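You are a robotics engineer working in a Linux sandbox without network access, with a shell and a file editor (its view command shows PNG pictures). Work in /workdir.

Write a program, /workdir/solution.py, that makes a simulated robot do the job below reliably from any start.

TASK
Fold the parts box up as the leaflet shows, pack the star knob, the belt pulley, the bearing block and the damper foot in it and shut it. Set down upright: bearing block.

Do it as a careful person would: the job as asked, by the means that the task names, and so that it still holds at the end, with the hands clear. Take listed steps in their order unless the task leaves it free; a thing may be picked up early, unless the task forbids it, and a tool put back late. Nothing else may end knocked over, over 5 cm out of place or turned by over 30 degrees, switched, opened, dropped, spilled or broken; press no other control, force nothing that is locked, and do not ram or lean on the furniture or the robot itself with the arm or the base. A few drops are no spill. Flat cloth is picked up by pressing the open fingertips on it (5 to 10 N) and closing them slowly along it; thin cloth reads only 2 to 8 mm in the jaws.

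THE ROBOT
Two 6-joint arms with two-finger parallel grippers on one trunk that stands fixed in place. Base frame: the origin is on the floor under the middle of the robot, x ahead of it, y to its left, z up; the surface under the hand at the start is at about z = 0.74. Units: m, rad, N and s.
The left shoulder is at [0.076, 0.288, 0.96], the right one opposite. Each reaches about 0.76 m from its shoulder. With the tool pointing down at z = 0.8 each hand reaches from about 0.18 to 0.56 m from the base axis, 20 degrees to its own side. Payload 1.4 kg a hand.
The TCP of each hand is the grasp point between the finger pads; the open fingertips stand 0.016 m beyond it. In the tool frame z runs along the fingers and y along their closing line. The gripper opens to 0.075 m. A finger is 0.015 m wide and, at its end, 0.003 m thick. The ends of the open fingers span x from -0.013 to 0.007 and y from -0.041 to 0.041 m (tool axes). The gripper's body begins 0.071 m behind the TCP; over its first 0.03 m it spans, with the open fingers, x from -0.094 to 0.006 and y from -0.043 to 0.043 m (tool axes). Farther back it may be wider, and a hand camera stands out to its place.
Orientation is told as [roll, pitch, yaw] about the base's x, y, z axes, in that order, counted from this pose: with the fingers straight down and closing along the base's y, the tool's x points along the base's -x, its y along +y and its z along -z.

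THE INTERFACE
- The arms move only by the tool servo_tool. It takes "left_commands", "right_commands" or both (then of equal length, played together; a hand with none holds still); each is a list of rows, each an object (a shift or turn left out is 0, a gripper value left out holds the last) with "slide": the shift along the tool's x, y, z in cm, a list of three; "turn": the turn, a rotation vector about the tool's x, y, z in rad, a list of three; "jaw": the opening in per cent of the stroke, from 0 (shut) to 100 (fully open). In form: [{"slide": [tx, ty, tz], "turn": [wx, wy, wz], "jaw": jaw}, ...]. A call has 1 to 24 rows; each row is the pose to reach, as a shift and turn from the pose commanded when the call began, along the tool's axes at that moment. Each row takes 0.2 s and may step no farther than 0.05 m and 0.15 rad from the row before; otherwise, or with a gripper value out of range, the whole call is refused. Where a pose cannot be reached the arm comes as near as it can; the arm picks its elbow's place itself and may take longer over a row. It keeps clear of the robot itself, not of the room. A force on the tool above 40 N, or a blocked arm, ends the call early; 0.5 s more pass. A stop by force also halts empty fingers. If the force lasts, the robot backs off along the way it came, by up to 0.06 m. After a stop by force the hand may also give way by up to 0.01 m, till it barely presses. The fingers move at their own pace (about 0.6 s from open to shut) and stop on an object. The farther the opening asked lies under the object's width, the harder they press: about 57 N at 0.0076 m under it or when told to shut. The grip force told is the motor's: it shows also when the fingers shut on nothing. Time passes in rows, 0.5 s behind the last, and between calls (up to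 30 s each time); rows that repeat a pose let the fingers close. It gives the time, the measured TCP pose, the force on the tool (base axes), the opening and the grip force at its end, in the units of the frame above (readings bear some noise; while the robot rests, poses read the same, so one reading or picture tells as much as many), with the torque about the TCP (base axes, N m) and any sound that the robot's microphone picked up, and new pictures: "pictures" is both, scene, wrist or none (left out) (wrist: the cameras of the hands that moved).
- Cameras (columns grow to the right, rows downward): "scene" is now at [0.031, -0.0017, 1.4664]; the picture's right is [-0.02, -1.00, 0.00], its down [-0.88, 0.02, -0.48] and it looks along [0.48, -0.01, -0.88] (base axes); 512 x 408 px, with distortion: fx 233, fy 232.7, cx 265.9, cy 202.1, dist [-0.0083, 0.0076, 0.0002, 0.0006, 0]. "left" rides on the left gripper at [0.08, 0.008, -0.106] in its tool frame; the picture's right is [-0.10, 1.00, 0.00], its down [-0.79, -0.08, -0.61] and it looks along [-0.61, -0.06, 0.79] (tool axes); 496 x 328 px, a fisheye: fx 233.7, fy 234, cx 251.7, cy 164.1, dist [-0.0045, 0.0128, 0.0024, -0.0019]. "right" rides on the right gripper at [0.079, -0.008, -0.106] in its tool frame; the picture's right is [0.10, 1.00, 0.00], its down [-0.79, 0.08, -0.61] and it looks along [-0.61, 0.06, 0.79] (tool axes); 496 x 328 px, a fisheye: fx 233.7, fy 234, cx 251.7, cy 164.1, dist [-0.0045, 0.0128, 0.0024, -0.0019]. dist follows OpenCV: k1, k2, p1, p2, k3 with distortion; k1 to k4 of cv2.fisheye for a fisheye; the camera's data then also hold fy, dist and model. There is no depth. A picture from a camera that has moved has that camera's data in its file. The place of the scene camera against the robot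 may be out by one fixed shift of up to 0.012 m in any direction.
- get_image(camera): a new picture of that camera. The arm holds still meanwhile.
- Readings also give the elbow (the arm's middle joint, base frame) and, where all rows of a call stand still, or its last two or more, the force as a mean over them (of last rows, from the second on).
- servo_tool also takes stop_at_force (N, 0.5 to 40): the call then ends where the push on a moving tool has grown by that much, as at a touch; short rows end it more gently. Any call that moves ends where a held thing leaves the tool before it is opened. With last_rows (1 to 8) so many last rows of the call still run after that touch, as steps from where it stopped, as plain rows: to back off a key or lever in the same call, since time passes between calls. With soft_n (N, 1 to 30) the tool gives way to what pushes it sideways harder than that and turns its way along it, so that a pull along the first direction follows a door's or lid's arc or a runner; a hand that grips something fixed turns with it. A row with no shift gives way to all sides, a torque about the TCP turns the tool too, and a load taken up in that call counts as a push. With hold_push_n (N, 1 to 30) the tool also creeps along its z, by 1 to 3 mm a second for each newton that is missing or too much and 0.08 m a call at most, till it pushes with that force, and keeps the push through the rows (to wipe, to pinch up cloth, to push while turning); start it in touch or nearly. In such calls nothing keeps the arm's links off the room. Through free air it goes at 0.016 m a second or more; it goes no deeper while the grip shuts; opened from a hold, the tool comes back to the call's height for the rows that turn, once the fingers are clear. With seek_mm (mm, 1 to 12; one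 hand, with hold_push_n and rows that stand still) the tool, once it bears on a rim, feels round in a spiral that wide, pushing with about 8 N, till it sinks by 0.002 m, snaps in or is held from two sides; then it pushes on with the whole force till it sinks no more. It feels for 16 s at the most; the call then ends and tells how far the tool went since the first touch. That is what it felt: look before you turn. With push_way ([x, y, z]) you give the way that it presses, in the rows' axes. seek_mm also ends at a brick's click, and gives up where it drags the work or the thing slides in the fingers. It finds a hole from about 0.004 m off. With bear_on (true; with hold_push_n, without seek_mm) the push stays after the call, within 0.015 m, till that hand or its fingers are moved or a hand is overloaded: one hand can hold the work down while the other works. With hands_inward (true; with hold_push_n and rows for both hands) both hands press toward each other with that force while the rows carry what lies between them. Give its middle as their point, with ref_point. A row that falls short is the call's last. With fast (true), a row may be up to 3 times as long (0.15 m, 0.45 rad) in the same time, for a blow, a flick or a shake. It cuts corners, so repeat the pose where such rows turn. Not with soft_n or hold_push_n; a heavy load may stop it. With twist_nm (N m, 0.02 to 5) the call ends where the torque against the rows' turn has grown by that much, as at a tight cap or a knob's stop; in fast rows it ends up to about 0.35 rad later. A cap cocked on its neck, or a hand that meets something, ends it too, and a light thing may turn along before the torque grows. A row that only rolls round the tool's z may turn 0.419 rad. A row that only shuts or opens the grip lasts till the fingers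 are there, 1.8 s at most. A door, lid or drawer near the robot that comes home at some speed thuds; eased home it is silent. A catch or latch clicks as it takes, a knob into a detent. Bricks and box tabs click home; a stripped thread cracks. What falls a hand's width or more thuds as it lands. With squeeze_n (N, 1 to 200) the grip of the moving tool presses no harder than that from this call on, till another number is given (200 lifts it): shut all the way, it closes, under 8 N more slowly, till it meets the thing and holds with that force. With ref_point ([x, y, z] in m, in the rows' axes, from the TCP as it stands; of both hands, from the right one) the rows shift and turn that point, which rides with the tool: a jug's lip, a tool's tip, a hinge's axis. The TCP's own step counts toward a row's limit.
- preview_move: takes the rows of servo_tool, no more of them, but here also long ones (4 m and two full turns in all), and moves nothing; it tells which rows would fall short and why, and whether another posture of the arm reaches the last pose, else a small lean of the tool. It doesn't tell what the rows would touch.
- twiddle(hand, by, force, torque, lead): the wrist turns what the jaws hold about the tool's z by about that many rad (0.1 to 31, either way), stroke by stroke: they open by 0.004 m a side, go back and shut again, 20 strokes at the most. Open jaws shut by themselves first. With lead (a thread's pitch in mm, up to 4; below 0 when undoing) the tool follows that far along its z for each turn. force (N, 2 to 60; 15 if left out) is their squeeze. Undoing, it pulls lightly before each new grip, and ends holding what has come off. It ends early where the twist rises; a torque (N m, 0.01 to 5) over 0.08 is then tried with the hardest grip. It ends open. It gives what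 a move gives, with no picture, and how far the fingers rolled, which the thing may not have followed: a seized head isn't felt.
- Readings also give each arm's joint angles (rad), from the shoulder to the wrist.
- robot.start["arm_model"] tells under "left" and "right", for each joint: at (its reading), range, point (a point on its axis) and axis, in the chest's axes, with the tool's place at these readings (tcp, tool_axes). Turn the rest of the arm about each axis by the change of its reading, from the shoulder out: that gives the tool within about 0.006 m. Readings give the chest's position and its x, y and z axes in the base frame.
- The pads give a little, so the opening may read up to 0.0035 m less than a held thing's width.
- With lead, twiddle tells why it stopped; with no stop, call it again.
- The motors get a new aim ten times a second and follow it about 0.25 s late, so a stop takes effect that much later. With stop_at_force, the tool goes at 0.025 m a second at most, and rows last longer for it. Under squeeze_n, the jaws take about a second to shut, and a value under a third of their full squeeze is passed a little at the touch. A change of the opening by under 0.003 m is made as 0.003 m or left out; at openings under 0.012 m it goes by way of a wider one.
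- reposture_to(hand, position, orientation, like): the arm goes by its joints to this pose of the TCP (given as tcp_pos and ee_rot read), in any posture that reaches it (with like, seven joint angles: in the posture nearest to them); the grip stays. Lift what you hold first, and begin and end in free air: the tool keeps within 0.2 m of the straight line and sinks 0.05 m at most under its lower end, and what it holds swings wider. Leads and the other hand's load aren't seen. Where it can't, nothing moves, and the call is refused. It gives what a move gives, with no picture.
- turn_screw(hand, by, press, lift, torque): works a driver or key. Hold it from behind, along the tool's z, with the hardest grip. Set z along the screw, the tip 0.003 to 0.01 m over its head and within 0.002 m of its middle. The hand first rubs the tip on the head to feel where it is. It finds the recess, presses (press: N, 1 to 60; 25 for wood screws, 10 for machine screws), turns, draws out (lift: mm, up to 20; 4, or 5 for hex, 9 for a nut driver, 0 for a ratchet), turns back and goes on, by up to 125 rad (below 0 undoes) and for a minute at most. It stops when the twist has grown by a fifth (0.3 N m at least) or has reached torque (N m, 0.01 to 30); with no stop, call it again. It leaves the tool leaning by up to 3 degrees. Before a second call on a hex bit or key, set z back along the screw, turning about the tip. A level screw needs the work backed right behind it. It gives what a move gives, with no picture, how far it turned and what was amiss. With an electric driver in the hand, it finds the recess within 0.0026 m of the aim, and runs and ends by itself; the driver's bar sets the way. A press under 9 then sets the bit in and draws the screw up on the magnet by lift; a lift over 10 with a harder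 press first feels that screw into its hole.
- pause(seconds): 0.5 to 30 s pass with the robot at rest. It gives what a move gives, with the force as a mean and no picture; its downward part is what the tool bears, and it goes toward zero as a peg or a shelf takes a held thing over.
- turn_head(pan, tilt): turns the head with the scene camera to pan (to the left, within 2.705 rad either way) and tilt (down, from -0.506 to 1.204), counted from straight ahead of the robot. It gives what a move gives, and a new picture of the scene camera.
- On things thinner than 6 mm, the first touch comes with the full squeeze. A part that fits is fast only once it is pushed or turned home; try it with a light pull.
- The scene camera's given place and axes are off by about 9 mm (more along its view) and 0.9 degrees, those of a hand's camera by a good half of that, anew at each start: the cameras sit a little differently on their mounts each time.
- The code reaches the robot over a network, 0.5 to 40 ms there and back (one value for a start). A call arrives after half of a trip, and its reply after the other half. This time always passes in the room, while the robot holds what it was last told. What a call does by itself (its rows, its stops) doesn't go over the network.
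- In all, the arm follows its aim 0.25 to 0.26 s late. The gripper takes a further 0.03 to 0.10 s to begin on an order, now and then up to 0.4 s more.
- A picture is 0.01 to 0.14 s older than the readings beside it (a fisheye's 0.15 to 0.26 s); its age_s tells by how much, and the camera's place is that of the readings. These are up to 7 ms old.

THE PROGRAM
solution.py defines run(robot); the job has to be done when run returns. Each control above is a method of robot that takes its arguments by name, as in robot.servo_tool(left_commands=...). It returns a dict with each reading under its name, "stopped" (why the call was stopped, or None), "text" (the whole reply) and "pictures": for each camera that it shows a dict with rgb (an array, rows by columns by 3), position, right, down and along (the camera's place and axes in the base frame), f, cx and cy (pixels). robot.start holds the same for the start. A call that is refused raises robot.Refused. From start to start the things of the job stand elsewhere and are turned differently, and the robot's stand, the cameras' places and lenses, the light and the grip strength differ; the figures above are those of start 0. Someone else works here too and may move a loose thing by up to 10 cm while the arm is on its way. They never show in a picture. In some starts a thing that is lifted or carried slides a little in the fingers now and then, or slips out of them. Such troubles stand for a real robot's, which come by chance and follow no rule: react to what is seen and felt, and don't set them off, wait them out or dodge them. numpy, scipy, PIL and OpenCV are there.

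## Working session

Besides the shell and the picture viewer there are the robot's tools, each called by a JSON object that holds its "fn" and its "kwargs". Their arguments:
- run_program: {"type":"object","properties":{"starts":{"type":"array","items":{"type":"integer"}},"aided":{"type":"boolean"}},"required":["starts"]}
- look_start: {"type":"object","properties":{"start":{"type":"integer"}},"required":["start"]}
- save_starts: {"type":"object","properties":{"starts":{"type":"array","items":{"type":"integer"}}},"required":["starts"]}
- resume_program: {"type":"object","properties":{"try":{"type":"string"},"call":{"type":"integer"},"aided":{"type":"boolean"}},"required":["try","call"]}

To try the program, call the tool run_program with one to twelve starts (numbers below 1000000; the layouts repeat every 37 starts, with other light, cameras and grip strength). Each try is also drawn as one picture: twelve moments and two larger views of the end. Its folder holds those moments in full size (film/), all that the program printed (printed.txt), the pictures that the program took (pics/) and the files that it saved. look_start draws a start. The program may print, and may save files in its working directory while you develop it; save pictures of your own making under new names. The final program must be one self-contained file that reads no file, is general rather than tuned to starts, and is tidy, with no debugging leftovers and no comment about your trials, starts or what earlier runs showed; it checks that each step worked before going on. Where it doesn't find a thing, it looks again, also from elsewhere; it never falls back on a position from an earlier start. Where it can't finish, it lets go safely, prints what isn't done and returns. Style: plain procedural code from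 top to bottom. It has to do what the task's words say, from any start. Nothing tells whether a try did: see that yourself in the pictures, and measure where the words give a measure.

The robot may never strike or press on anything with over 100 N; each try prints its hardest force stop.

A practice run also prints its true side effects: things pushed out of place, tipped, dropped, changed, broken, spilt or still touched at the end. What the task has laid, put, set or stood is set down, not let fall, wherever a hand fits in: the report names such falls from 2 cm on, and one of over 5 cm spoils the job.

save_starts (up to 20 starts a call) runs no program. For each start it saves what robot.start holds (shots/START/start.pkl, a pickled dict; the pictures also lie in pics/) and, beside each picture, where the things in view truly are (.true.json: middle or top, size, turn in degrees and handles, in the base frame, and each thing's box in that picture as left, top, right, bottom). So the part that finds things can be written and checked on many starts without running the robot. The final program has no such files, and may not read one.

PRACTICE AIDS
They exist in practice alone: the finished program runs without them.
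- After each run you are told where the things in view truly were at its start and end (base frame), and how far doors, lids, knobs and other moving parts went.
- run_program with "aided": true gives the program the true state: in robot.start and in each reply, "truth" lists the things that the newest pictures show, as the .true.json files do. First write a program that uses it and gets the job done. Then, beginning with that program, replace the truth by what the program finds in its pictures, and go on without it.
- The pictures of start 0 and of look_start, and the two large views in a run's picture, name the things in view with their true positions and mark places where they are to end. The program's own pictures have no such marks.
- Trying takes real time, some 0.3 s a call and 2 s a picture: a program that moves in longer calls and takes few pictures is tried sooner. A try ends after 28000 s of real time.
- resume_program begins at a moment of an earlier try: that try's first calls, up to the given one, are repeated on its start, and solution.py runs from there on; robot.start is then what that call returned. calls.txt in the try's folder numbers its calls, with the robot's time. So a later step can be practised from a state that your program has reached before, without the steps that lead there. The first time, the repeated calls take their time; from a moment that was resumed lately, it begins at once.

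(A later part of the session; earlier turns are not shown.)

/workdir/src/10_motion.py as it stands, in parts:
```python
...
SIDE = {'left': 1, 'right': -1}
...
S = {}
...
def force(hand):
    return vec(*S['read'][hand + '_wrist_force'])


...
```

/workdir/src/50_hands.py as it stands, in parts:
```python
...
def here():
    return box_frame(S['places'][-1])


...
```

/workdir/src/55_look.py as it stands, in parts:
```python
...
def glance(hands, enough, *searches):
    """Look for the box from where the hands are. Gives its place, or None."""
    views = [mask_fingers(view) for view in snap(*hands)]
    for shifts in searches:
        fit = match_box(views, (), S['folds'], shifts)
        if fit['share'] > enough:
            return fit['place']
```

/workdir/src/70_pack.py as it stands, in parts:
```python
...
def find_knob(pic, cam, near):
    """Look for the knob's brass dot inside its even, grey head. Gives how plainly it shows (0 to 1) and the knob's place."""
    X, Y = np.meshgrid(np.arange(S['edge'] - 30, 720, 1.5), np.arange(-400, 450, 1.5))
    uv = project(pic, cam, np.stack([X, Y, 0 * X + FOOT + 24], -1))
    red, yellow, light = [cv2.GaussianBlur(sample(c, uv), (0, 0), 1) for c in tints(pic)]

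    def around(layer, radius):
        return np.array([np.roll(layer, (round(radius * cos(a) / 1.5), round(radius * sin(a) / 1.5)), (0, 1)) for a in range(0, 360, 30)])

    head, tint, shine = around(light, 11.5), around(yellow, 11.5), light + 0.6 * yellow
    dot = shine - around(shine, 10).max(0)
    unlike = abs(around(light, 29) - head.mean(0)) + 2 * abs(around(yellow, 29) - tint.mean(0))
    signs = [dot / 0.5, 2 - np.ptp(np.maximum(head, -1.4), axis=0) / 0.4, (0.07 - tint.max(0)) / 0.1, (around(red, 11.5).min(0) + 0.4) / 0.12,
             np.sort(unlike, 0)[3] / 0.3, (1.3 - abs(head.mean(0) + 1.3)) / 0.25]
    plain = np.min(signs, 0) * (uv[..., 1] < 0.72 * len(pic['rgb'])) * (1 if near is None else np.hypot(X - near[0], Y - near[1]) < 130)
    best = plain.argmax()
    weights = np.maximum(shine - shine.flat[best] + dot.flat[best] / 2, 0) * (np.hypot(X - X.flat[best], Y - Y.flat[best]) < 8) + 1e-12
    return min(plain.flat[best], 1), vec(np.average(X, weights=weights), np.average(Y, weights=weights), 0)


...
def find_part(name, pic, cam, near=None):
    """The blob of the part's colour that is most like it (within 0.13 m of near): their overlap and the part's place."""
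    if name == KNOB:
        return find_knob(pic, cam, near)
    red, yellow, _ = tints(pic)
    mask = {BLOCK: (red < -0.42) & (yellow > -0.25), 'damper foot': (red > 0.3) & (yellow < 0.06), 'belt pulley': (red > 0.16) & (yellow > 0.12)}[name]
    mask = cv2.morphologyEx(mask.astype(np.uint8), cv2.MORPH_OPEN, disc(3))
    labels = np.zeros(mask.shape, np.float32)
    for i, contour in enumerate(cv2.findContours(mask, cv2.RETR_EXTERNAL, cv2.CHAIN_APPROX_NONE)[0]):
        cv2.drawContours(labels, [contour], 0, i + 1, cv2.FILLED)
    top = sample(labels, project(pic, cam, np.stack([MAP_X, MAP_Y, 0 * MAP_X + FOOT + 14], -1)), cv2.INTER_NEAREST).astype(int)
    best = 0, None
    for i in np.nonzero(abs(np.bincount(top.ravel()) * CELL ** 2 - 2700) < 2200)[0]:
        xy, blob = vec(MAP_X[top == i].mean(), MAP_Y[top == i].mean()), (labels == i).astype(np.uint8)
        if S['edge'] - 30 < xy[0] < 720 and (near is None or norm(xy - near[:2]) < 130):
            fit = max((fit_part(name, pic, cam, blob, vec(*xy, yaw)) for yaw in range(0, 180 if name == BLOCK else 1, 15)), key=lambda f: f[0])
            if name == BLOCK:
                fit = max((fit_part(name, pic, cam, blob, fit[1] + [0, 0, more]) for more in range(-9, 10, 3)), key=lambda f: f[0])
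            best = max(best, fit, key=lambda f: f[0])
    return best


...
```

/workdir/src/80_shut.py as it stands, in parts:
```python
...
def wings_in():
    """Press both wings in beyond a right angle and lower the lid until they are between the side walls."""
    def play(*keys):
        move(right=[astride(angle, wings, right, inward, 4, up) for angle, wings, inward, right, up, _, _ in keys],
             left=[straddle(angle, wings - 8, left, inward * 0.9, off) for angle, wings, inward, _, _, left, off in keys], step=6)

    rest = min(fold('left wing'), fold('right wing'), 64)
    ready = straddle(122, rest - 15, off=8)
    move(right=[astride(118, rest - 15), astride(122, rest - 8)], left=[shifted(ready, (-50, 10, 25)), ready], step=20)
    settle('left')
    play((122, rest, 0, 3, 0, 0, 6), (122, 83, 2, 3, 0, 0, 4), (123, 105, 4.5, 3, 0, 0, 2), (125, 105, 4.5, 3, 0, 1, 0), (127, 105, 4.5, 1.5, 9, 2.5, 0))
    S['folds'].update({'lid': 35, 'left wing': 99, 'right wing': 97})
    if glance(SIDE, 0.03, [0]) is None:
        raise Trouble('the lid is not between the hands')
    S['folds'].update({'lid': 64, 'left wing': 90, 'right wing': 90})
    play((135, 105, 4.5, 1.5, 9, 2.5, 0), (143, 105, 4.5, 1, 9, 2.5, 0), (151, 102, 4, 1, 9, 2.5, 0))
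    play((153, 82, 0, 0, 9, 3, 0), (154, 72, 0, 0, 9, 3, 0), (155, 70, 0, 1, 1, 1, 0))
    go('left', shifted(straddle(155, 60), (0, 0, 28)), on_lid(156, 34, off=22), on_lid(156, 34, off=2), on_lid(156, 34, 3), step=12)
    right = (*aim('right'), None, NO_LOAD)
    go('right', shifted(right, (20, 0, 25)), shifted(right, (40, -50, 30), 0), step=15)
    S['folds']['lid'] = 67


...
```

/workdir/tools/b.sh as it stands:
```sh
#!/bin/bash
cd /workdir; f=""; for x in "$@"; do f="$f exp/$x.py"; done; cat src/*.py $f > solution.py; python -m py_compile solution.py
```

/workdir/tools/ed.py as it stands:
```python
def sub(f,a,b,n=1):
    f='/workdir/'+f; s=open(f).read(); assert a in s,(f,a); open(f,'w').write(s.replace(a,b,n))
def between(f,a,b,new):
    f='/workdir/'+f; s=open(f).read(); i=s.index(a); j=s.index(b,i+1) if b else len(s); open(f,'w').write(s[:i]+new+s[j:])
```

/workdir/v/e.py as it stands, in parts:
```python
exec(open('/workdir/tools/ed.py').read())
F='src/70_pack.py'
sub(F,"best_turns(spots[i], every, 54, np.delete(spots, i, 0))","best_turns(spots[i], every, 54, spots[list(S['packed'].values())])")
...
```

```bash
cd /workdir && python - <<'EOF'
exec(open('/workdir/tools/ed.py').read())
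sub('src/80_shut.py','''    if glance(SIDE, 0.03, [0]) is None:
''','''    if (force('right') - force('left')) @ here()[1][:, 0] < 1.5 and glance(SIDE, 0.2, [0]) is None:
''')
EOF
grep -E "see belt|plan" runs/129_start128/trace.txt | head -8;  grep -B6 -A3 "see belt pulley 0" runs/129_start128/trace.txt | cut -c1-150 | head -30; cat src/57_blank.py
```

```text
245 see belt pulley 0.73 [355.6 533.2] 
248 see belt pulley 0 True
248 plan belt pulley [34.  0.  0. 36. 30. 36.] []
258 see belt pulley 0.76 [4.7 7.3] 
269 plan damper foot [ 35.   2.  90. -20. 315. -20.] [('damper foot', 'right', -20)]
287 see belt pulley 0.95 [-7.  2.] 
290 see belt pulley 0.94 [-6.5  0.8] 
293 see belt pulley 0.95 [-6.9  1.6] 
242 travel<views_from:4 L[-75,-21,168] e-1,0,-0 F0,2,0 g75 R[75,-21,168] e1,-1,-1 F1,-2,-2 g75  box d0,-4,0   
243 snap<views_from:10 L[-75,-21,168] e-1,0,-0 F1,2,-0 g75 R[75,-21,168] e1,0,-1 F0,0,-0 g75  box d0,-4,0   
244 travel<park:3 L[-422,-52,204] e-1,0,-1 F0,-2,-0 g75 R[496,-255,204] e2,1,2 F-2,-2,-1 g75     
245 survey_parts:14     
245 see bearing block 0.63 [3.  6.9] -28
245 see damper foot 0.78 [4.2 8.6] 
245 see belt pulley 0.73 [355.6 533.2] 
245 see star knob 1.00 [4.7 7.2] 
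246 pass_lid:13 L[-159,339,81] e2,1,6 F0,-2,6 g64     
247 settle<hand_picture:2 L[-159,339,81] e1,2,2 F-1,-4,5 g64     
248 snap<hand_picture:3 L[-159,339,81] e1,2,1 F-1,-4,4 g64     
248 see belt pulley 0 True
248 plan belt pulley [34.  0.  0. 36. 30. 36.] []
249 jaws<let_go:6 L[-158,340,83] e0,0,-3 F-1,-4,6 g64 R[498,-253,206] e0,-2,-0 F2,1,1 g75     
250 let_go:9 L[-164,312,151] e0,-1,-10 F0,0,-2 g64     
--
255 travel<views_from:4 L[-75,-21,168] e0,-1,-2 F1,2,0 g75 R[75,-21,168] e1,-2,-0 F0,3,-0 g75     
256 snap<views_from:10 L[-75,-21,168] e0,-1,-2 F0,3,-0 g75 R[75,-21,168] e1,-2,-0 F-1,3,1 g75     
257 travel<park:3 L[-422,-53,204] e-2,-1,0 F1,-2,-1 g75 R[496,-253,204] e0,-2,1 F-2,-1,-1 g75     
258 survey_parts:14     
258 see bearing block 0.65 [3.7 6.5] -22
258 see damper foot 0.84 [5.8 8. ] 
258 see belt pulley 0.76 [4.7 7.3] 
258 see star knob 1.00 [4.7 7.3] 
259 pass_lid:13 R[315,-26,82] e0,0,1 F1,0,1 g61     
260 settle<hand_picture:2 R[315,-26,82] e0,-1,-0 F0,1,2 g61     
--
283 settle<hand_picture:2 R[-43,-26,82] e-1,0,0 F-1,4,-1 g75  box d5,2,-0   
284 snap<hand_picture:3 R[-43,-26,82] e-1,0,0 F-2,3,-1 g75  box d5,2,-0   
284 see damper foot 0.78 [3.  2.7] 


# ---------------------------------------------------------------- the flat blank
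# Views for calibration, told for the right hand: point looked at, tilt to the front, tilt outward, turn, distance.
VIEWS = (((0, 20), 0, 22, 90, 245), ((20, 70), 25, 10, 90, 225), ((50, -40), 15, 28, 45, 215), ((20, 0), 0, 42, 90, 235),
         ((20, -50), 0, 28, 170, 215), ((30, 130), 22, 40, 70, 235), ((60, -20), -10, 5, 90, 205), ((0, 40), 12, -8, 125, 215))


def survey():
    """With the arms out of the way, find the blank, the table's edge and the things around in the head camera's picture."""
    park(*SIDE)
    best = None
    for pan, tilt in ((0.2, 1.05), (0.4, 1.15), (0.05, 0.95)):
        layers = table_map(call('turn_head', pan=pan, tilt=tilt)['pictures']['scene'])
        place, lead = find_blank(*layers)
        if best is None or lead > best[0]:
            best = lead, place, layers, (pan, tilt)
        if lead > 1.25:
            break
    _, place, layers, S['gaze'] = best
    S['places'].append(place.copy())
    S['edge'] = find_table_edge(layers[2])
    note_things(layers[3], np.zeros(2))
    return place, layers[3]


def toward_shoulder(hand, point, by):
    """A turn in the base frame that tilts the hand toward its own shoulder."""
    return turn(np.cross(UP, unit((SHOULDER[hand] - point) * [1, 1, 0])) * np.radians(by))


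def view_pose(hand, number):
    (x, y), tilt, out, yaw, distance = VIEWS[number]
    s, (c, B) = -SIDE[hand], here()
    R = rz(-90) @ sided(s, rx(tilt) @ ry(out) @ rz(yaw))
    return easiest(hand, [watching((s * x, y, 0), B.T @ toward_shoulder(hand, c, by) @ R, distance) for by in (0, 8, 16, 24, -8, -16)], lambda p: [p])


def snap(*hands):
    """Pictures of the hands' cameras, taken at rest."""
    move(**{hand: [STAY, STAY] for hand in hands}, pictures='wrist')
    return [view_of(hand, prepare(S['reply']['pictures'][hand])) for hand in hands]


def sight_blank(hand, number):
    """Take one view of the flat blank and add it to the calibration. Tells whether the blank was recognised."""
    p = view_pose(hand, number)
    if room(hand, [p]) < 0.16 or p[0][2] < TABLE + 55:
        return False
    try:
        travel(100, **{hand: p})
    except Halted:
        let_go()
        return False
    view, = snap(hand)
    note_fingertips(view)
    cam = expected_camera(view, S['cal'][hand], S['places'][-1])
    sure = sum(v['hand'] == hand for v in S['views']) >= 3 and S['views'][-1]['place'] == len(S['places']) - 1
    fit = view['fit'] = fit_view(view['pic'], cam, {}, 6, (5, 1)) if sure else {'count': 0, 'share': 0}
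    if fit['count'] < 25 or fit['share'] < 0.65:
        fit = view['fit'] = fit_view(view['pic'], shift_search(view['pic'], cam, {}, 60), {}, 10, (20, 4))
        if fit['count'] < 25 or fit['share'] < 0.55:
            return False
        if sure and norm(fit['cam'][0] - cam[0]) > 20:
            S['places'].append(S['places'][-1].copy())
    keep_view(view)
    calibrate()
    return True


def study_blank(hand, wanted):
    """Have one hand look at the blank until it has the wanted number of good views."""
    park(OTHER[hand])
    good = 0
    for number in range(len(VIEWS)):
        good += sight_blank(hand, number)
        if good == wanted or number - good > 2:
            break
    return good


def locate_blank():
    """Find the blank and learn both arms' errors roughly."""
    for _ in range(3):
        S['views'].clear()
        place, wood = survey()
        if study_blank('left', 3) >= 2 and study_blank('right', 3) >= 2:
            shift = np.clip(S['places'][-1] - place, -30, 30)
            note_things(wood, shift)
            S['edge'], S['gaze shift'] = S['edge'] + shift[0], vec(*shift[:2], 0)
            return
    raise Trouble('the blank was not found')


def pressing_turn(hand, point):
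    """A turn of the hand for pressing on a point of the table, and the room that it leaves the arm."""
    def poses(R):
        return [(point + UP * z - R[:, 2] * 16, R) for z in (0, 60)]

    turns = [toward_shoulder(hand, point, by) @ rx(-SIDE[hand] * out) @ DOWN for by, out in ((0, 24), (0, 33), (12, 24), (10, 33), (24, 16), (36, 8))]
    R = easiest(hand, turns, poses)
    return R, room(hand, poses(R))


def pressing(hand, points):
    """Poses for shut fingertips that come down on the first point, draw what lies there along the others, and rise."""
    def press(i, up, F):
        R = blend(first, last, i / end)
        at = R @ corner(R @ DOWN)
        return points[i] + up * UP - at, R, 0, np.r_[F, np.cross(at, F)]

    first, last, end, down = pressing_turn(hand, points[0])[0], pressing_turn(hand, points[-1])[0], len(points) - 1, -9 * UP
    pushes = [5.5 * (b - a) / max(norm(b - a), 5) + down for a, b in zip(points, points[1:])]
    points = [*points[:-1], points[-1] + (pushes[-1] - down) * 0.6]
    return [press(0, 12, 0 * UP), press(0, 0, 0 * UP), press(0, 0, down), press(0, 0, pushes[0]), *[press(i + 1, 0, F) for i, F in enumerate(pushes)],
            press(end, 0, down), press(end, 0, 0 * UP), press(end, 60, 0 * UP)]


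def drag_blank(path):
    """Press on two small panels of the blank (on large ones the fingers slip) and draw it along the places of a path, as far as they reach."""
    spots = [vec(x * s, y, 3) for x, y in ((108, -96), (108, 93), (98, 192), (118, 0)) for s in (1, -1)]
    tracks = [np.array([c + B @ at for c, B in map(box_frame, path)]) for at in spots]
    rooms = {hand: np.array([[pressing_turn(hand, p)[1] * (p[0] > S['edge'] + 20) for p in track] for track in tracks]) for hand in SIDE}

    def reach(pair):
        apart, least = tracks[pair[0]] - tracks[pair[1]], np.minimum(rooms['left'][pair[0]], rooms['right'][pair[1]])
        ample, tight = [int(np.cumprod((least > need) & (apart[:, 1] > 110) & (norm(apart) > 180)).sum()) for need in (0.17, 0.08)]
        return (ample if ample > 1 else min(tight, 3)), ample > 1, apart[:, 1].mean()

    pair = max([(a, b) for a in range(8) for b in range(8)], key=lambda pair: (reach(pair)[0] * (1 if max(pair) < 6 else 0.5), reach(pair)))
    count = reach(pair)[0]
    if count < 2:
        raise Trouble('the blank cannot be reached with both hands')
    ways = {hand: pressing(hand, tracks[i][:count]) for hand, i in zip(('left', 'right'), pair)}
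    travel(70, **{hand: way[0] for hand, way in ways.items()})
    move(**ways, step=12)
    S['places'].append(path[count - 1])


def flat_place():
    """The work place for the flat blank, shifted a little where something stands in the way."""
    shifts = [vec(x, y, yaw) for x in (0, 10) for y in (0, 10) for yaw in (0, -3, -6)]
    clear = [on_map(S['clear'], (c + np.insert(outline_points(30), 2, 0, 1) @ B.T)[None]).min() for c, B in map(box_frame, work_place('flat') + shifts)]
    return work_place('flat') + shifts[np.argmax(np.minimum(clear, 10) - np.abs(shifts) @ [0.2, 0.2, 1])]


def place_blank():
    """Draw the blank to where both hands can work on it, and calibrate the arms there."""
    for _ in range(7):
        goal = flat_place()
        if norm(S['places'][-1][:2] - goal[:2]) < 10 and abs(wrap(S['places'][-1][2] - goal[2])) < 4:
            break
        try:
            drag_blank(plan_path(S['places'][-1], goal))
        except Halted:
            let_go()
            locate_blank()
        if not study_blank('left', 2):
            locate_blank()
    rough = len(S['views'])
    if study_blank('right', 8) < 5 or study_blank('left', 8) < 5:
        raise Trouble('the arms could not be calibrated on the blank')
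    del S['views'][:rough]
    calibrate()
```

```bash
cd /workdir && python - <<'EOF'
exec(open('/workdir/tools/ed.py').read())
sub('src/70_pack.py',"np.arange(-400, 450, 1.5))","np.arange(-400, S['places'][-1][1] + 120, 1.5))")
sub('src/70_pack.py',"        if S['edge'] - 30 < xy[0] < 720 and (near","        if S['edge'] - 30 < xy[0] < 720 and xy[1] < S['places'][-1][1] + 90 and (near")
EOF
tools/b.sh r0 r1
```

```text
(no output)
```

{"fn": "run_program", "kwargs": {"starts": [131,132,133,134,135,136,137,138,139,140], "aided": true}}

```text
start 131: the program ran to its end; ended at 894 s after 383 calls; force stops 0; side effects: none; picture: runs/130_start131/film.png
truly, at the start (base frame, m): parts box middle [0.499, 0.235, 0.741], turned -88.0 degrees; star knob middle [0.513, -0.096, 0.756], turned 74.0 degrees; parts box inside top [0.501, 0.235, 0.743], turned -88.0 degrees; belt pulley middle [0.533, -0.027, 0.755], turned 74.0 degrees; bearing block middle [0.419, -0.069, 0.758], turned 164.0 degrees; damper foot middle [0.439, 0.0, 0.756], turned 74.0 degrees; parts box inner wall middle [0.356, 0.23, 0.741], turned to 0.0 degrees (shut 90.0, open 0.0); parts box wall top middle [0.381, 0.231, 0.741], turned to -0.0 degrees (shut 90.0, open 0.0); parts box front wall middle [0.406, 0.231, 0.741], turned to -0.0 degrees (shut 90.0, open 0.0); parts box left front ear middle [0.4, 0.339, 0.741], turned to -0.0 degrees (shut 90.0, open 0.0); blue t-shirt middle [0.488, -0.299, 0.777], its own corners (two of the hem, then the upper outer ends) [[0.464, -0.328, 0.745], [0.475, -0.269, 0.745], [0.458, -0.21, 0.745], [0.534, -0.345, 0.745]], the middle of its top edge [0.502, -0.272, 0.804], 19% lying open; parts box right front ear middle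 [0.407, 0.123, 0.741], turned to -0.0 degrees (shut 90.0, open 0.0); shirt basket middle [0.48, -0.29, 0.77], turned -90.0 degrees; parts box left side middle [0.495, 0.343, 0.741], turned to 0.0 degrees (shut 90.0, open 0.0); parts box right side middle [0.503, 0.127, 0.741], turned to 0.0 degrees (shut 90.0, open 0.0); parts box back wall middle [0.592, 0.238, 0.741], turned to -0.0 degrees (shut 90.0, open 0.0)
truly, at the end (base frame, m): parts box inside top [0.381, 0.152, 0.743], turned -86.0 degrees; parts box left side middle [0.373, 0.238, 0.763], turned to 90.5 degrees (shut 90.0, open 0.0); parts box left lid wing middle [0.376, 0.234, 0.765], turned to 87.6 degrees (shut 90.0, open 0.0); folded blue t-shirt middle [0.455, 0.645, 0.771], turned -89.0 degrees; blue t-shirt middle [0.488, -0.299, 0.777], its own corners (two of the hem, then the upper outer ends) [[0.464, -0.328, 0.745], [0.475, -0.269, 0.745], [0.458, -0.21, 0.745], [0.534, -0.345, 0.745]], the middle of its top edge [0.502, -0.272, 0.804], 19% lying open; shirt basket middle [0.48, -0.29, 0.77], turned -90.0 degrees; folded blue t-shirt middle [0.465, 0.65, 0.75], turned -91.0 degrees; parts box wall top middle [0.311, 0.147, 0.785], turned to 89.1 degrees (shut 90.0, open 0.0); parts box front wall middle [0.308, 0.147, 0.763], turned to 89.3 degrees (shut 90.0, open 0.0); parts box lid middle [0.384, 0.152, 0.782], turned to 92.2 degrees (shut 90.0, open 0.0); parts box back wall middle [0.451, 0.157, 0.763], turned to 90.3 degrees (shut 90.0, open 0.0)
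truly, parts that move: parts box inner wall turns from 90 (shut) to 0 (open) degrees: 0 at the start, 0 to 108.9 on the way, 89.9 at the end; parts box wall top turns from 90 (shut) to 0 (open) degrees: -0 at the start, -0 to 97.7 on the way, 89.1 at the end; parts box front wall turns from 90 (shut) to 0 (open) degrees: -0 at the start, -0 to 90.9 on the way, 89.3 at the end; parts box left front ear turns from 90 (shut) to 0 (open) degrees: -0 at the start, -25.3 to 138.5 on the way, 89.6 at the end; parts box right front ear turns from 90 (shut) to 0 (open) degrees: -0 at the start, -25.8 to 147.9 on the way, 89.5 at the end; parts box left side turns from 90 (shut) to 0 (open) degrees: 0 at the start, 0 to 145.1 on the way, 90.5 at the end; parts box right side turns from 90 (shut) to 0 (open) degrees: 0 at the start, 0 to 145.3 on the way, 89.3 at the end; parts box back wall turns from 90 (shut) to 0 (open) degrees: -0 at the start, -0.8 to 90.6 on the way, 90.3 at the end
drag [ 5  8 -1]; drag [-5  4  2]; miss r 7; err [ 3.4 -7.3 -1.1] edge 266 taken 39
66:; 77:RS14; 88:RS18(12) LS12; 98:LS85 LBE-11 LFE-11; 108:RS85 RBE-11 RFE-11; 119:RS79 RFE87; 130:LS75 LFE81; 145:RS85 LS85(93) FW19; 163:LFE90 FW89 IW88 WT91; 178:LBE86; 193:RS90 RBE82 LS90 s0.42; 240:BW39 LW60 RW60 FL65; 262:dam l0 [-3 -3] ; 289:bel l36 [-1  0] ; 310:bea l36 [ 2 -6] ; 334:sta r20 [2 2] ; 338:; 350:; 382:RBE90 BW90 LID92 LW88 RW87(93) FL88; The box is folded, packed and shut.

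start 132: the program ran to its end; ended at 848 s after 374 calls; force stops 0; side effects: none; picture: runs/130_start132/film.png
truly, at the start (base frame, m): parts box middle [0.425, 0.156, 0.741], turned -101.0 degrees; star knob middle [0.524, -0.111, 0.756], turned 114.0 degrees; parts box inside top [0.426, 0.156, 0.743], turned -101.0 degrees; belt pulley middle [0.495, -0.045, 0.755], turned 114.0 degrees; bearing block middle [0.435, -0.15, 0.758], turned -156.0 degrees; damper foot middle [0.406, -0.085, 0.756], turned 114.0 degrees; parts box right front ear middle [0.311, 0.068, 0.741], turned to -0.0 degrees (shut 90.0, open 0.0); parts box front wall middle [0.333, 0.173, 0.741], turned to -0.0 degrees (shut 90.0, open 0.0); parts box wall top middle [0.309, 0.178, 0.741], turned to -0.0 degrees (shut 90.0, open 0.0); parts box inner wall middle [0.285, 0.183, 0.741], turned to 0.0 degrees (shut 90.0, open 0.0); parts box right side middle [0.404, 0.05, 0.741], turned to 0.0 degrees (shut 90.0, open 0.0); blue t-shirt middle [0.388, -0.349, 0.777], its own corners (two of the hem, then the upper outer ends) [[0.364, -0.378, 0.745], [0.375, -0.319, 0.745], [0.358, -0.26, 0.745], [0.434, -0.395, 0.745]], the middle of its top edge [0.402, -0.322, 0.804], 19% lying open; parts box left front ear middle [0.351, 0.28, 0.741], turned to -0.0 degrees (shut 90.0, open 0.0); shirt basket middle [0.38, -0.34, 0.77], turned -90.0 degrees; parts box right back ear middle [0.495, 0.033, 0.741], turned to 0.0 degrees (shut 90.0, open 0.0); parts box left side middle [0.445, 0.262, 0.741], turned to 0.0 degrees (shut 90.0, open 0.0)
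truly, at the end (base frame, m): parts box inside top [0.39, 0.108, 0.743], turned -87.0 degrees; folded blue t-shirt middle [0.355, 0.595, 0.771], turned -89.0 degrees; blue t-shirt middle [0.388, -0.349, 0.777], its own corners (two of the hem, then the upper outer ends) [[0.364, -0.378, 0.745], [0.375, -0.319, 0.745], [0.358, -0.26, 0.745], [0.434, -0.395, 0.745]], the middle of its top edge [0.402, -0.322, 0.804], 19% lying open; folded blue t-shirt middle [0.365, 0.599, 0.75], turned -91.0 degrees; shirt basket middle [0.38, -0.34, 0.77], turned -90.0 degrees; parts box left side middle [0.383, 0.194, 0.763], turned to 90.3 degrees (shut 90.0, open 0.0); parts box left lid wing middle [0.386, 0.191, 0.765], turned to 87.6 degrees (shut 90.0, open 0.0); parts box wall top middle [0.32, 0.104, 0.785], turned to 89.6 degrees (shut 90.0, open 0.0); parts box front wall middle [0.317, 0.104, 0.763], turned to 89.3 degrees (shut 90.0, open 0.0); box leaflet middle [0.622, 0.565, 0.873], turned -89.0 degrees; parts box lid middle [0.393, 0.108, 0.782], turned to 91.9 degrees (shut 90.0, open 0.0)
truly, parts that move: parts box right front ear turns from 90 (shut) to 0 (open) degrees: -0 at the start, -24.6 to 147.8 on the way, 89.5 at the end; parts box front wall turns from 90 (shut) to 0 (open) degrees: -0 at the start, -0 to 90.8 on the way, 89.3 at the end; parts box wall top turns from 90 (shut) to 0 (open) degrees: -0 at the start, -0 to 97.8 on the way, 89.6 at the end; parts box inner wall turns from 90 (shut) to 0 (open) degrees: 0 at the start, 0 to 102.7 on the way, 89.4 at the end; parts box right side turns from 90 (shut) to 0 (open) degrees: 0 at the start, 0 to 144.9 on the way, 90.1 at the end; parts box left front ear turns from 90 (shut) to 0 (open)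 degrees: -0 at the start, -25.7 to 148.1 on the way, 89.6 at the end; parts box right back ear turns from 90 (shut) to 0 (open) degrees: 0 at the start, -24.5 to 149.7 on the way, 90 at the end; parts box left side turns from 90 (shut) to 0 (open) degrees: 0 at the start, 0 to 145.3 on the way, 90.3 at the end
drag [ 5 -7  0]; miss l 5; err [-6.5  4.6  0.3] edge 178 taken 3
59:; 70:RS13; 81:LS12; 91:LS85 LBE-11 LFE-11; 101:RS85 RBE-10(-16) RFE-10; 112:RS77 RFE87; 123:LS77 LFE87; 138:RS85 LS86 FW24; 159:FW89 IW88 WT91; 174:RS90 LBE87; 189:RBE88 LS90; 236:BW38 LW61 RW61 FL64; 261:dam l20 [ 1 -3] ; 274:glance0.36; 282:bel r20 [-2  3] ; 302:sta r36 [1 5] ; 325:bea r12 [-1 -1] ; 329:; 341:; 373:BW90 LID92 LW88 RW88 FL88; The box is folded, packed and shut.

start 133: the program ran to its end; ended at 889 s after 381 calls; force stops 0; side effects: none; picture: runs/130_start133/film.png
truly, at the start (base frame, m): parts box middle [0.263, 0.244, 0.741], turned -93.0 degrees; star knob middle [0.23, 0.017, 0.756], turned -92.0 degrees; parts box inside top [0.265, 0.244, 0.743], turned -93.0 degrees; belt pulley middle [0.228, -0.055, 0.755], turned -92.0 degrees; bearing block middle [0.328, 0.014, 0.758], turned -2.0 degrees; damper foot middle [0.326, -0.058, 0.756], turned -92.0 degrees; order tray middle [0.279, -0.021, 0.747], turned -92.0 degrees; parts box back wall middle [0.356, 0.238, 0.741], turned to -0.0 degrees (shut 90.0, open 0.0); parts box left back ear middle [0.362, 0.346, 0.741], turned to 0.0 degrees (shut 90.0, open 0.0); parts box left side middle [0.27, 0.352, 0.741], turned to 0.0 degrees (shut 90.0, open 0.0); parts box right back ear middle [0.349, 0.13, 0.741], turned to 0.0 degrees (shut 90.0, open 0.0); parts box right side middle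 [0.257, 0.136, 0.741], turned to 0.0 degrees (shut 90.0, open 0.0); parts box lid middle [0.444, 0.233, 0.741], turned to -0.0 degrees (shut 90.0, open 0.0); parts box front wall middle [0.17, 0.249, 0.741], turned to -0.0 degrees (shut 90.0, open 0.0); parts box left lid wing middle [0.453, 0.331, 0.741], turned to 0.0 degrees (shut 90.0, open 0.0); parts box wall top middle [0.145, 0.251, 0.741], turned to -0.0 degrees (shut 90.0, open 0.0)
truly, at the end (base frame, m): parts box inside top [0.39, 0.165, 0.743], turned -87.0 degrees; folded blue t-shirt middle [0.305, 0.645, 0.771], turned -89.0 degrees; blue t-shirt middle [0.338, -0.299, 0.777], its own corners (two of the hem, then the upper outer ends) [[0.314, -0.328, 0.745], [0.325, -0.269, 0.745], [0.308, -0.21, 0.745], [0.384, -0.345, 0.745]], the middle of its top edge [0.352, -0.272, 0.804], 19% lying open; shirt basket middle [0.33, -0.29, 0.77], turned -90.0 degrees; folded blue t-shirt middle [0.315, 0.649, 0.75], turned -91.0 degrees; parts box left side middle [0.383, 0.251, 0.763], turned to 90.1 degrees (shut 90.0, open 0.0); parts box left lid wing middle [0.386, 0.247, 0.765], turned to 87.5 degrees (shut 90.0, open 0.0); parts box wall top middle [0.319, 0.16, 0.785], turned to 89.6 degrees (shut 90.0, open 0.0); parts box front wall middle [0.316, 0.16, 0.763], turned to 89.3 degrees (shut 90.0, open 0.0); parts box lid middle [0.393, 0.165, 0.781], turned to 92.5 degrees (shut 90.0, open 0.0); box leaflet middle [0.611, 0.549, 0.873], turned -98.0 degrees; parts box back wall middle [0.459, 0.169, 0.763], turned to 90.4 degrees (shut 90.0, open 0.0)
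truly, parts that move: parts box back wall turns from 90 (shut) to 0 (open) degrees: -0 at the start, -0.8 to 90.6 on the way, 90.4 at the end; parts box left back ear turns from 90 (shut) to 0 (open) degrees: 0 at the start, -24 to 148.9 on the way, 89.8 at the end; parts box left side turns from 90 (shut) to 0 (open) degrees: 0 at the start, 0 to 144.6 on the way, 90.1 at the end; parts box right back ear turns from 90 (shut) to 0 (open) degrees: 0 at the start, -27.5 to 145.8 on the way, 89.8 at the end; parts box right side turns from 90 (shut) to 0 (open) degrees: 0 at the start, 0 to 145.9 on the way, 90 at the end; parts box lid turns from 90 (shut) to 0 (open) degrees: -0 at the start, -0 to 92.5 on the way, 92.5 at the end; parts box front wall turns from 90 (shut) to 0 (open) degrees: -0 at the start, -0 to 90.8 on the way, 89.3 at the end; parts box left lid wing turns from 90 (shut) to 0 (open) degrees: 0 at the start, -0.3 to 110.3 on the way, 87.5 at the end
miss l 0; miss l 2; miss r 1; miss r 2; miss r 4; drag [-15  -4   1]; drag [ 3 -5  0]; drag [ 0 -6  0]; miss r 7; miss l 5; err [-4.2  4.5 -0.2] edge 183 taken 63
73:; 84:RS13; 95:RS18 LS12; 105:LS85 LBE-10 LFE-10; 115:RS86 RBE-12 RFE-12; 126:RS77 RFE87; 137:LS75 LFE86; 152:RS86 LS85 FW22; 173:FW89 IW90 WT91; 188:LS92 LBE87; 203:RBE85(90); 250:BW37 LW60 RW63 FL64; 272:bel l-20 [0 0] ; 292:sta l-20 [0 0] ; 312:dam l36 [ 1 -6] ; 332:bea l12 [ 2 -4] ; 336:; 348:; 380:BW90 LID92 LW88 RW88(93) FL88; The box is folded, packed and shut.

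start 134: the program ran to its end; ended at 919 s after 403 calls; force stops 0; side effects: none; picture: runs/130_start134/film.png
truly, at the start (base frame, m): parts box middle [0.45, 0.038, 0.741], turned -91.0 degrees; star knob middle [0.421, -0.173, 0.756], turned -82.0 degrees; parts box inside top [0.452, 0.038, 0.743], turned -91.0 degrees; belt pulley middle [0.431, -0.244, 0.755], turned -82.0 degrees; bearing block middle [0.518, -0.159, 0.758], turned 8.0 degrees; damper foot middle [0.528, -0.23, 0.756], turned -82.0 degrees; parts box inner wall middle [0.308, 0.04, 0.741], turned to 0.0 degrees (shut 90.0, open 0.0); parts box right front ear middle [0.353, -0.069, 0.741], turned to -0.0 degrees (shut 90.0, open 0.0); order tray middle [0.476, -0.202, 0.747], turned -82.0 degrees; parts box wall top middle [0.332, 0.039, 0.741], turned to -0.0 degrees (shut 90.0, open 0.0); parts box front wall middle [0.357, 0.039, 0.741], turned to -0.0 degrees (shut 90.0, open 0.0); parts box right side middle [0.449, -0.07, 0.741], turned to 0.0 degrees (shut 90.0, open 0.0); parts box left front ear middle [0.356, 0.147, 0.741], turned to -0.0 degrees (shut 90.0, open 0.0); parts box left side middle [0.452, 0.146, 0.741], turned to 0.0 degrees (shut 90.0, open 0.0); parts box right back ear middle [0.541, -0.071, 0.741], turned to 0.0 degrees (shut 90.0, open 0.0); blue t-shirt middle [0.488, -0.449, 0.777], its own corners (two of the hem, then the upper outer ends) [[0.464, -0.478, 0.745], [0.475, -0.419, 0.745], [0.458, -0.36, 0.745], [0.534, -0.495, 0.745]], the middle of its top edge [0.502, -0.422, 0.804], 19% lying open
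truly, at the end (base frame, m): parts box inside top [0.38, 0.07, 0.743], turned -87.0 degrees; folded blue t-shirt middle [0.455, 0.495, 0.771], turned -89.0 degrees; folded blue t-shirt middle [0.465, 0.499, 0.75], turned -91.0 degrees; blue t-shirt middle [0.488, -0.449, 0.777], its own corners (two of the hem, then the upper outer ends) [[0.464, -0.478, 0.745], [0.475, -0.419, 0.745], [0.458, -0.36, 0.745], [0.534, -0.495, 0.745]], the middle of its top edge [0.502, -0.422, 0.804], 19% lying open; shirt basket middle [0.48, -0.44, 0.77], turned -90.0 degrees; parts box left side middle [0.374, 0.156, 0.763], turned to 90.8 degrees (shut 90.0, open 0.0); parts box left lid wing middle [0.379, 0.153, 0.767], turned to 87.7 degrees (shut 90.0, open 0.0); order tray middle [0.476, -0.202, 0.747], turned -82.0 degrees; parts box wall top middle [0.31, 0.067, 0.785], turned to 89.1 degrees (shut 90.0, open 0.0)
truly, parts that move: parts box inner wall turns from 90 (shut) to 0 (open) degrees: 0 at the start, 0 to 108.3 on the way, 89.9 at the end; parts box right front ear turns from 90 (shut) to 0 (open) degrees: -0 at the start, -30.7 to 146.2 on the way, 89.5 at the end; parts box wall top turns from 90 (shut) to 0 (open) degrees: -0 at the start, -0 to 98.1 on the way, 89.1 at the end; parts box front wall turns from 90 (shut) to 0 (open) degrees: -0 at the start, -0 to 90.7 on the way, 89.3 at the end; parts box right side turns from 90 (shut) to 0 (open) degrees: 0 at the start, 0 to 147.2 on the way, 90.9 at the end; parts box left front ear turns from 90 (shut) to 0 (open) degrees: -0 at the start, -28.5 to 143.3 on the way, 89.6 at the end; parts box left side turns from 90 (shut) to 0 (open) degrees: 0 at the start, 0 to 146.8 on the way, 90.8 at the end;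 parts box right back ear turns from 90 (shut) to 0 (open) degrees: 0 at the start, -30.7 to 145.2 on the way, 89.4 at the end
miss r 1; drag [-2 -5  2]; err [5.2 3.8 0.7] edge 270 taken -111
63:; 74:RS13; 85:LS12; 95:LS86 LBE-13 LFE-13; 105:RS86 RBE-14 RFE-14; 116:RS78 RFE86; 127:LS77 LFE84; 142:RS87 LS86 FW22; 160:LFE90 FW89 IW88 WT91; 175:LBE88; 190:RBE85; 237:LS92 BW37 LID21 LW62 RW62 FL56; 263:bel r-12 [-1  2] ; 286:dam r36 [ 0 -2] ; 309:bea r28 [-2 -3] ; packing: stopped in row 4 (right hand): the held thing left the tool; the commanded pose is now the measured one
328:; 354:sta r0 [-2  5] t44; 358:; 370:; 402:BW90 LID94 LW88 RW88(93) FL85(99); The box is folded, packed and shut.

start 135: the program ran to its end; ended at 893 s after 389 calls; force stops 0; side effects: none; picture: runs/130_start135/film.png
truly, at the start (base frame, m): parts box middle [0.471, 0.147, 0.741], turned -125.0 degrees; star knob middle [0.37, -0.071, 0.756], turned -88.0 degrees; parts box inside top [0.473, 0.146, 0.743], turned -125.0 degrees; belt pulley middle [0.372, -0.143, 0.755], turned -88.0 degrees; bearing block middle [0.468, -0.068, 0.758], turned 2.0 degrees; damper foot middle [0.47, -0.14, 0.756], turned -88.0 degrees; order tray middle [0.421, -0.106, 0.747], turned -88.0 degrees; parts box right front ear middle [0.331, 0.114, 0.741], turned to -0.0 degrees (shut 90.0, open 0.0); parts box inner wall middle [0.355, 0.229, 0.741], turned to 0.0 degrees (shut 90.0, open 0.0); parts box wall top middle [0.375, 0.215, 0.741], turned to -0.0 degrees (shut 90.0, open 0.0); parts box front wall middle [0.395, 0.201, 0.741], turned to -0.0 degrees (shut 90.0, open 0.0); parts box right side middle [0.409, 0.059, 0.741], turned to 0.0 degrees (shut 90.0, open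 0.0); parts box right back ear middle [0.485, 0.006, 0.741], turned to 0.0 degrees (shut 90.0, open 0.0); blue t-shirt middle [0.438, -0.349, 0.777], its own corners (two of the hem, then the upper outer ends) [[0.414, -0.378, 0.745], [0.425, -0.319, 0.745], [0.408, -0.26, 0.745], [0.484, -0.395, 0.745]], the middle of its top edge [0.452, -0.322, 0.804], 19% lying open; shirt basket middle [0.43, -0.34, 0.77], turned -90.0 degrees; parts box left front ear middle [0.456, 0.29, 0.741], turned to -0.0 degrees (shut 90.0, open 0.0)
truly, at the end (base frame, m): parts box inside top [0.378, 0.079, 0.743], turned -86.0 degrees; folded blue t-shirt middle [0.405, 0.595, 0.771], turned -89.0 degrees; blue t-shirt middle [0.438, -0.349, 0.777], its own corners (two of the hem, then the upper outer ends) [[0.414, -0.378, 0.745], [0.425, -0.319, 0.745], [0.408, -0.26, 0.745], [0.484, -0.395, 0.745]], the middle of its top edge [0.452, -0.322, 0.804], 19% lying open; shirt basket middle [0.43, -0.34, 0.77], turned -90.0 degrees; folded blue t-shirt middle [0.415, 0.599, 0.75], turned -91.0 degrees; parts box left side middle [0.37, 0.165, 0.763], turned to 90.3 degrees (shut 90.0, open 0.0); parts box left lid wing middle [0.373, 0.161, 0.765], turned to 87.5 degrees (shut 90.0, open 0.0); parts box wall top middle [0.308, 0.073, 0.785], turned to 89.5 degrees (shut 90.0, open 0.0)
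truly, parts that move: parts box right front ear turns from 90 (shut) to 0 (open) degrees: -0 at the start, -29.8 to 148.3 on the way, 89.5 at the end; parts box inner wall turns from 90 (shut) to 0 (open) degrees: 0 at the start, 0 to 108.3 on the way, 89.6 at the end; parts box wall top turns from 90 (shut) to 0 (open) degrees: -0 at the start, -0 to 97.7 on the way, 89.5 at the end; parts box front wall turns from 90 (shut) to 0 (open) degrees: -0 at the start, -0 to 90.7 on the way, 89.3 at the end; parts box right side turns from 90 (shut) to 0 (open) degrees: 0 at the start, 0 to 147 on the way, 90.1 at the end; parts box right back ear turns from 90 (shut) to 0 (open) degrees: 0 at the start, -29.8 to 149.4 on the way, 89.9 at the end; parts box left front ear turns from 90 (shut) to 0 (open) degrees: -0 at the start, -27.9 to 142.6 on the way, 89.6 at the end; parts box left side turns from 90 (shut) to 0 (open) degrees: 0 at the start, 0 to 146.5 on the way, 90.3 at the end
drag [ 3 12 -3]; drag [-4  8  1]; err [ 5.7 -5.5 -0.8] edge 222 taken -36
69:; 80:RS14; 91:LS12; 101:LS86 LBE-13 LFE-13; 111:RS86 RBE-13 RFE-13; 122:RS77 RFE87; 133:LS78 LFE84; 148:RS86(81) LS86 FW20; 169:LFE90 FW89 IW88 WT91; 184:LBE88; 199:RBE88(92); 246:LS91 BW36 LID5 LW61 RW60 FL67; 272:dam r-12 [4 2] ; 293:sta l36 [-1 -1] ; 317:bel r0 [2 3] ; 340:bea r28 [1 4] ; 344:; 356:; 388:BW90 LID92 LW88 RW88(93) FL88; The box is folded, packed and shut.

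start 136: the program ran to its end; ended at 902 s after 390 calls; force stops 0; side effects: none; picture: runs/130_start136/film.png
truly, at the start (base frame, m): parts box middle [0.3, 0.133, 0.741], turned -104.0 degrees; star knob middle [0.305, -0.094, 0.756], turned -96.0 degrees; parts box inside top [0.302, 0.133, 0.743], turned -104.0 degrees; belt pulley middle [0.298, -0.166, 0.755], turned -96.0 degrees; bearing block middle [0.403, -0.103, 0.758], turned -6.0 degrees; damper foot middle [0.396, -0.175, 0.756], turned -96.0 degrees; order tray middle [0.352, -0.135, 0.747], turned -96.0 degrees; parts box right side middle [0.274, 0.028, 0.741], turned to 0.0 degrees (shut 90.0, open 0.0); parts box right front ear middle [0.182, 0.051, 0.741], turned to -0.0 degrees (shut 90.0, open 0.0); parts box front wall middle [0.21, 0.156, 0.741], turned to -0.0 degrees (shut 90.0, open 0.0); parts box wall top middle [0.186, 0.162, 0.741], turned to -0.0 degrees (shut 90.0, open 0.0); parts box inner wall middle [0.162, 0.167, 0.741], turned to -0.0 degrees (shut 90.0, open 0.0); parts box right back ear middle [0.364, 0.006, 0.741], turned to 0.0 degrees (shut 90.0, open 0.0); parts box back wall middle [0.391, 0.111, 0.741], turned to -0.0 degrees (shut 90.0, open 0.0); parts box left side middle [0.327, 0.238, 0.741], turned to 0.0 degrees (shut 90.0, open 0.0); parts box left front ear middle [0.234, 0.261, 0.741], turned to -0.0 degrees (shut 90.0, open 0.0)
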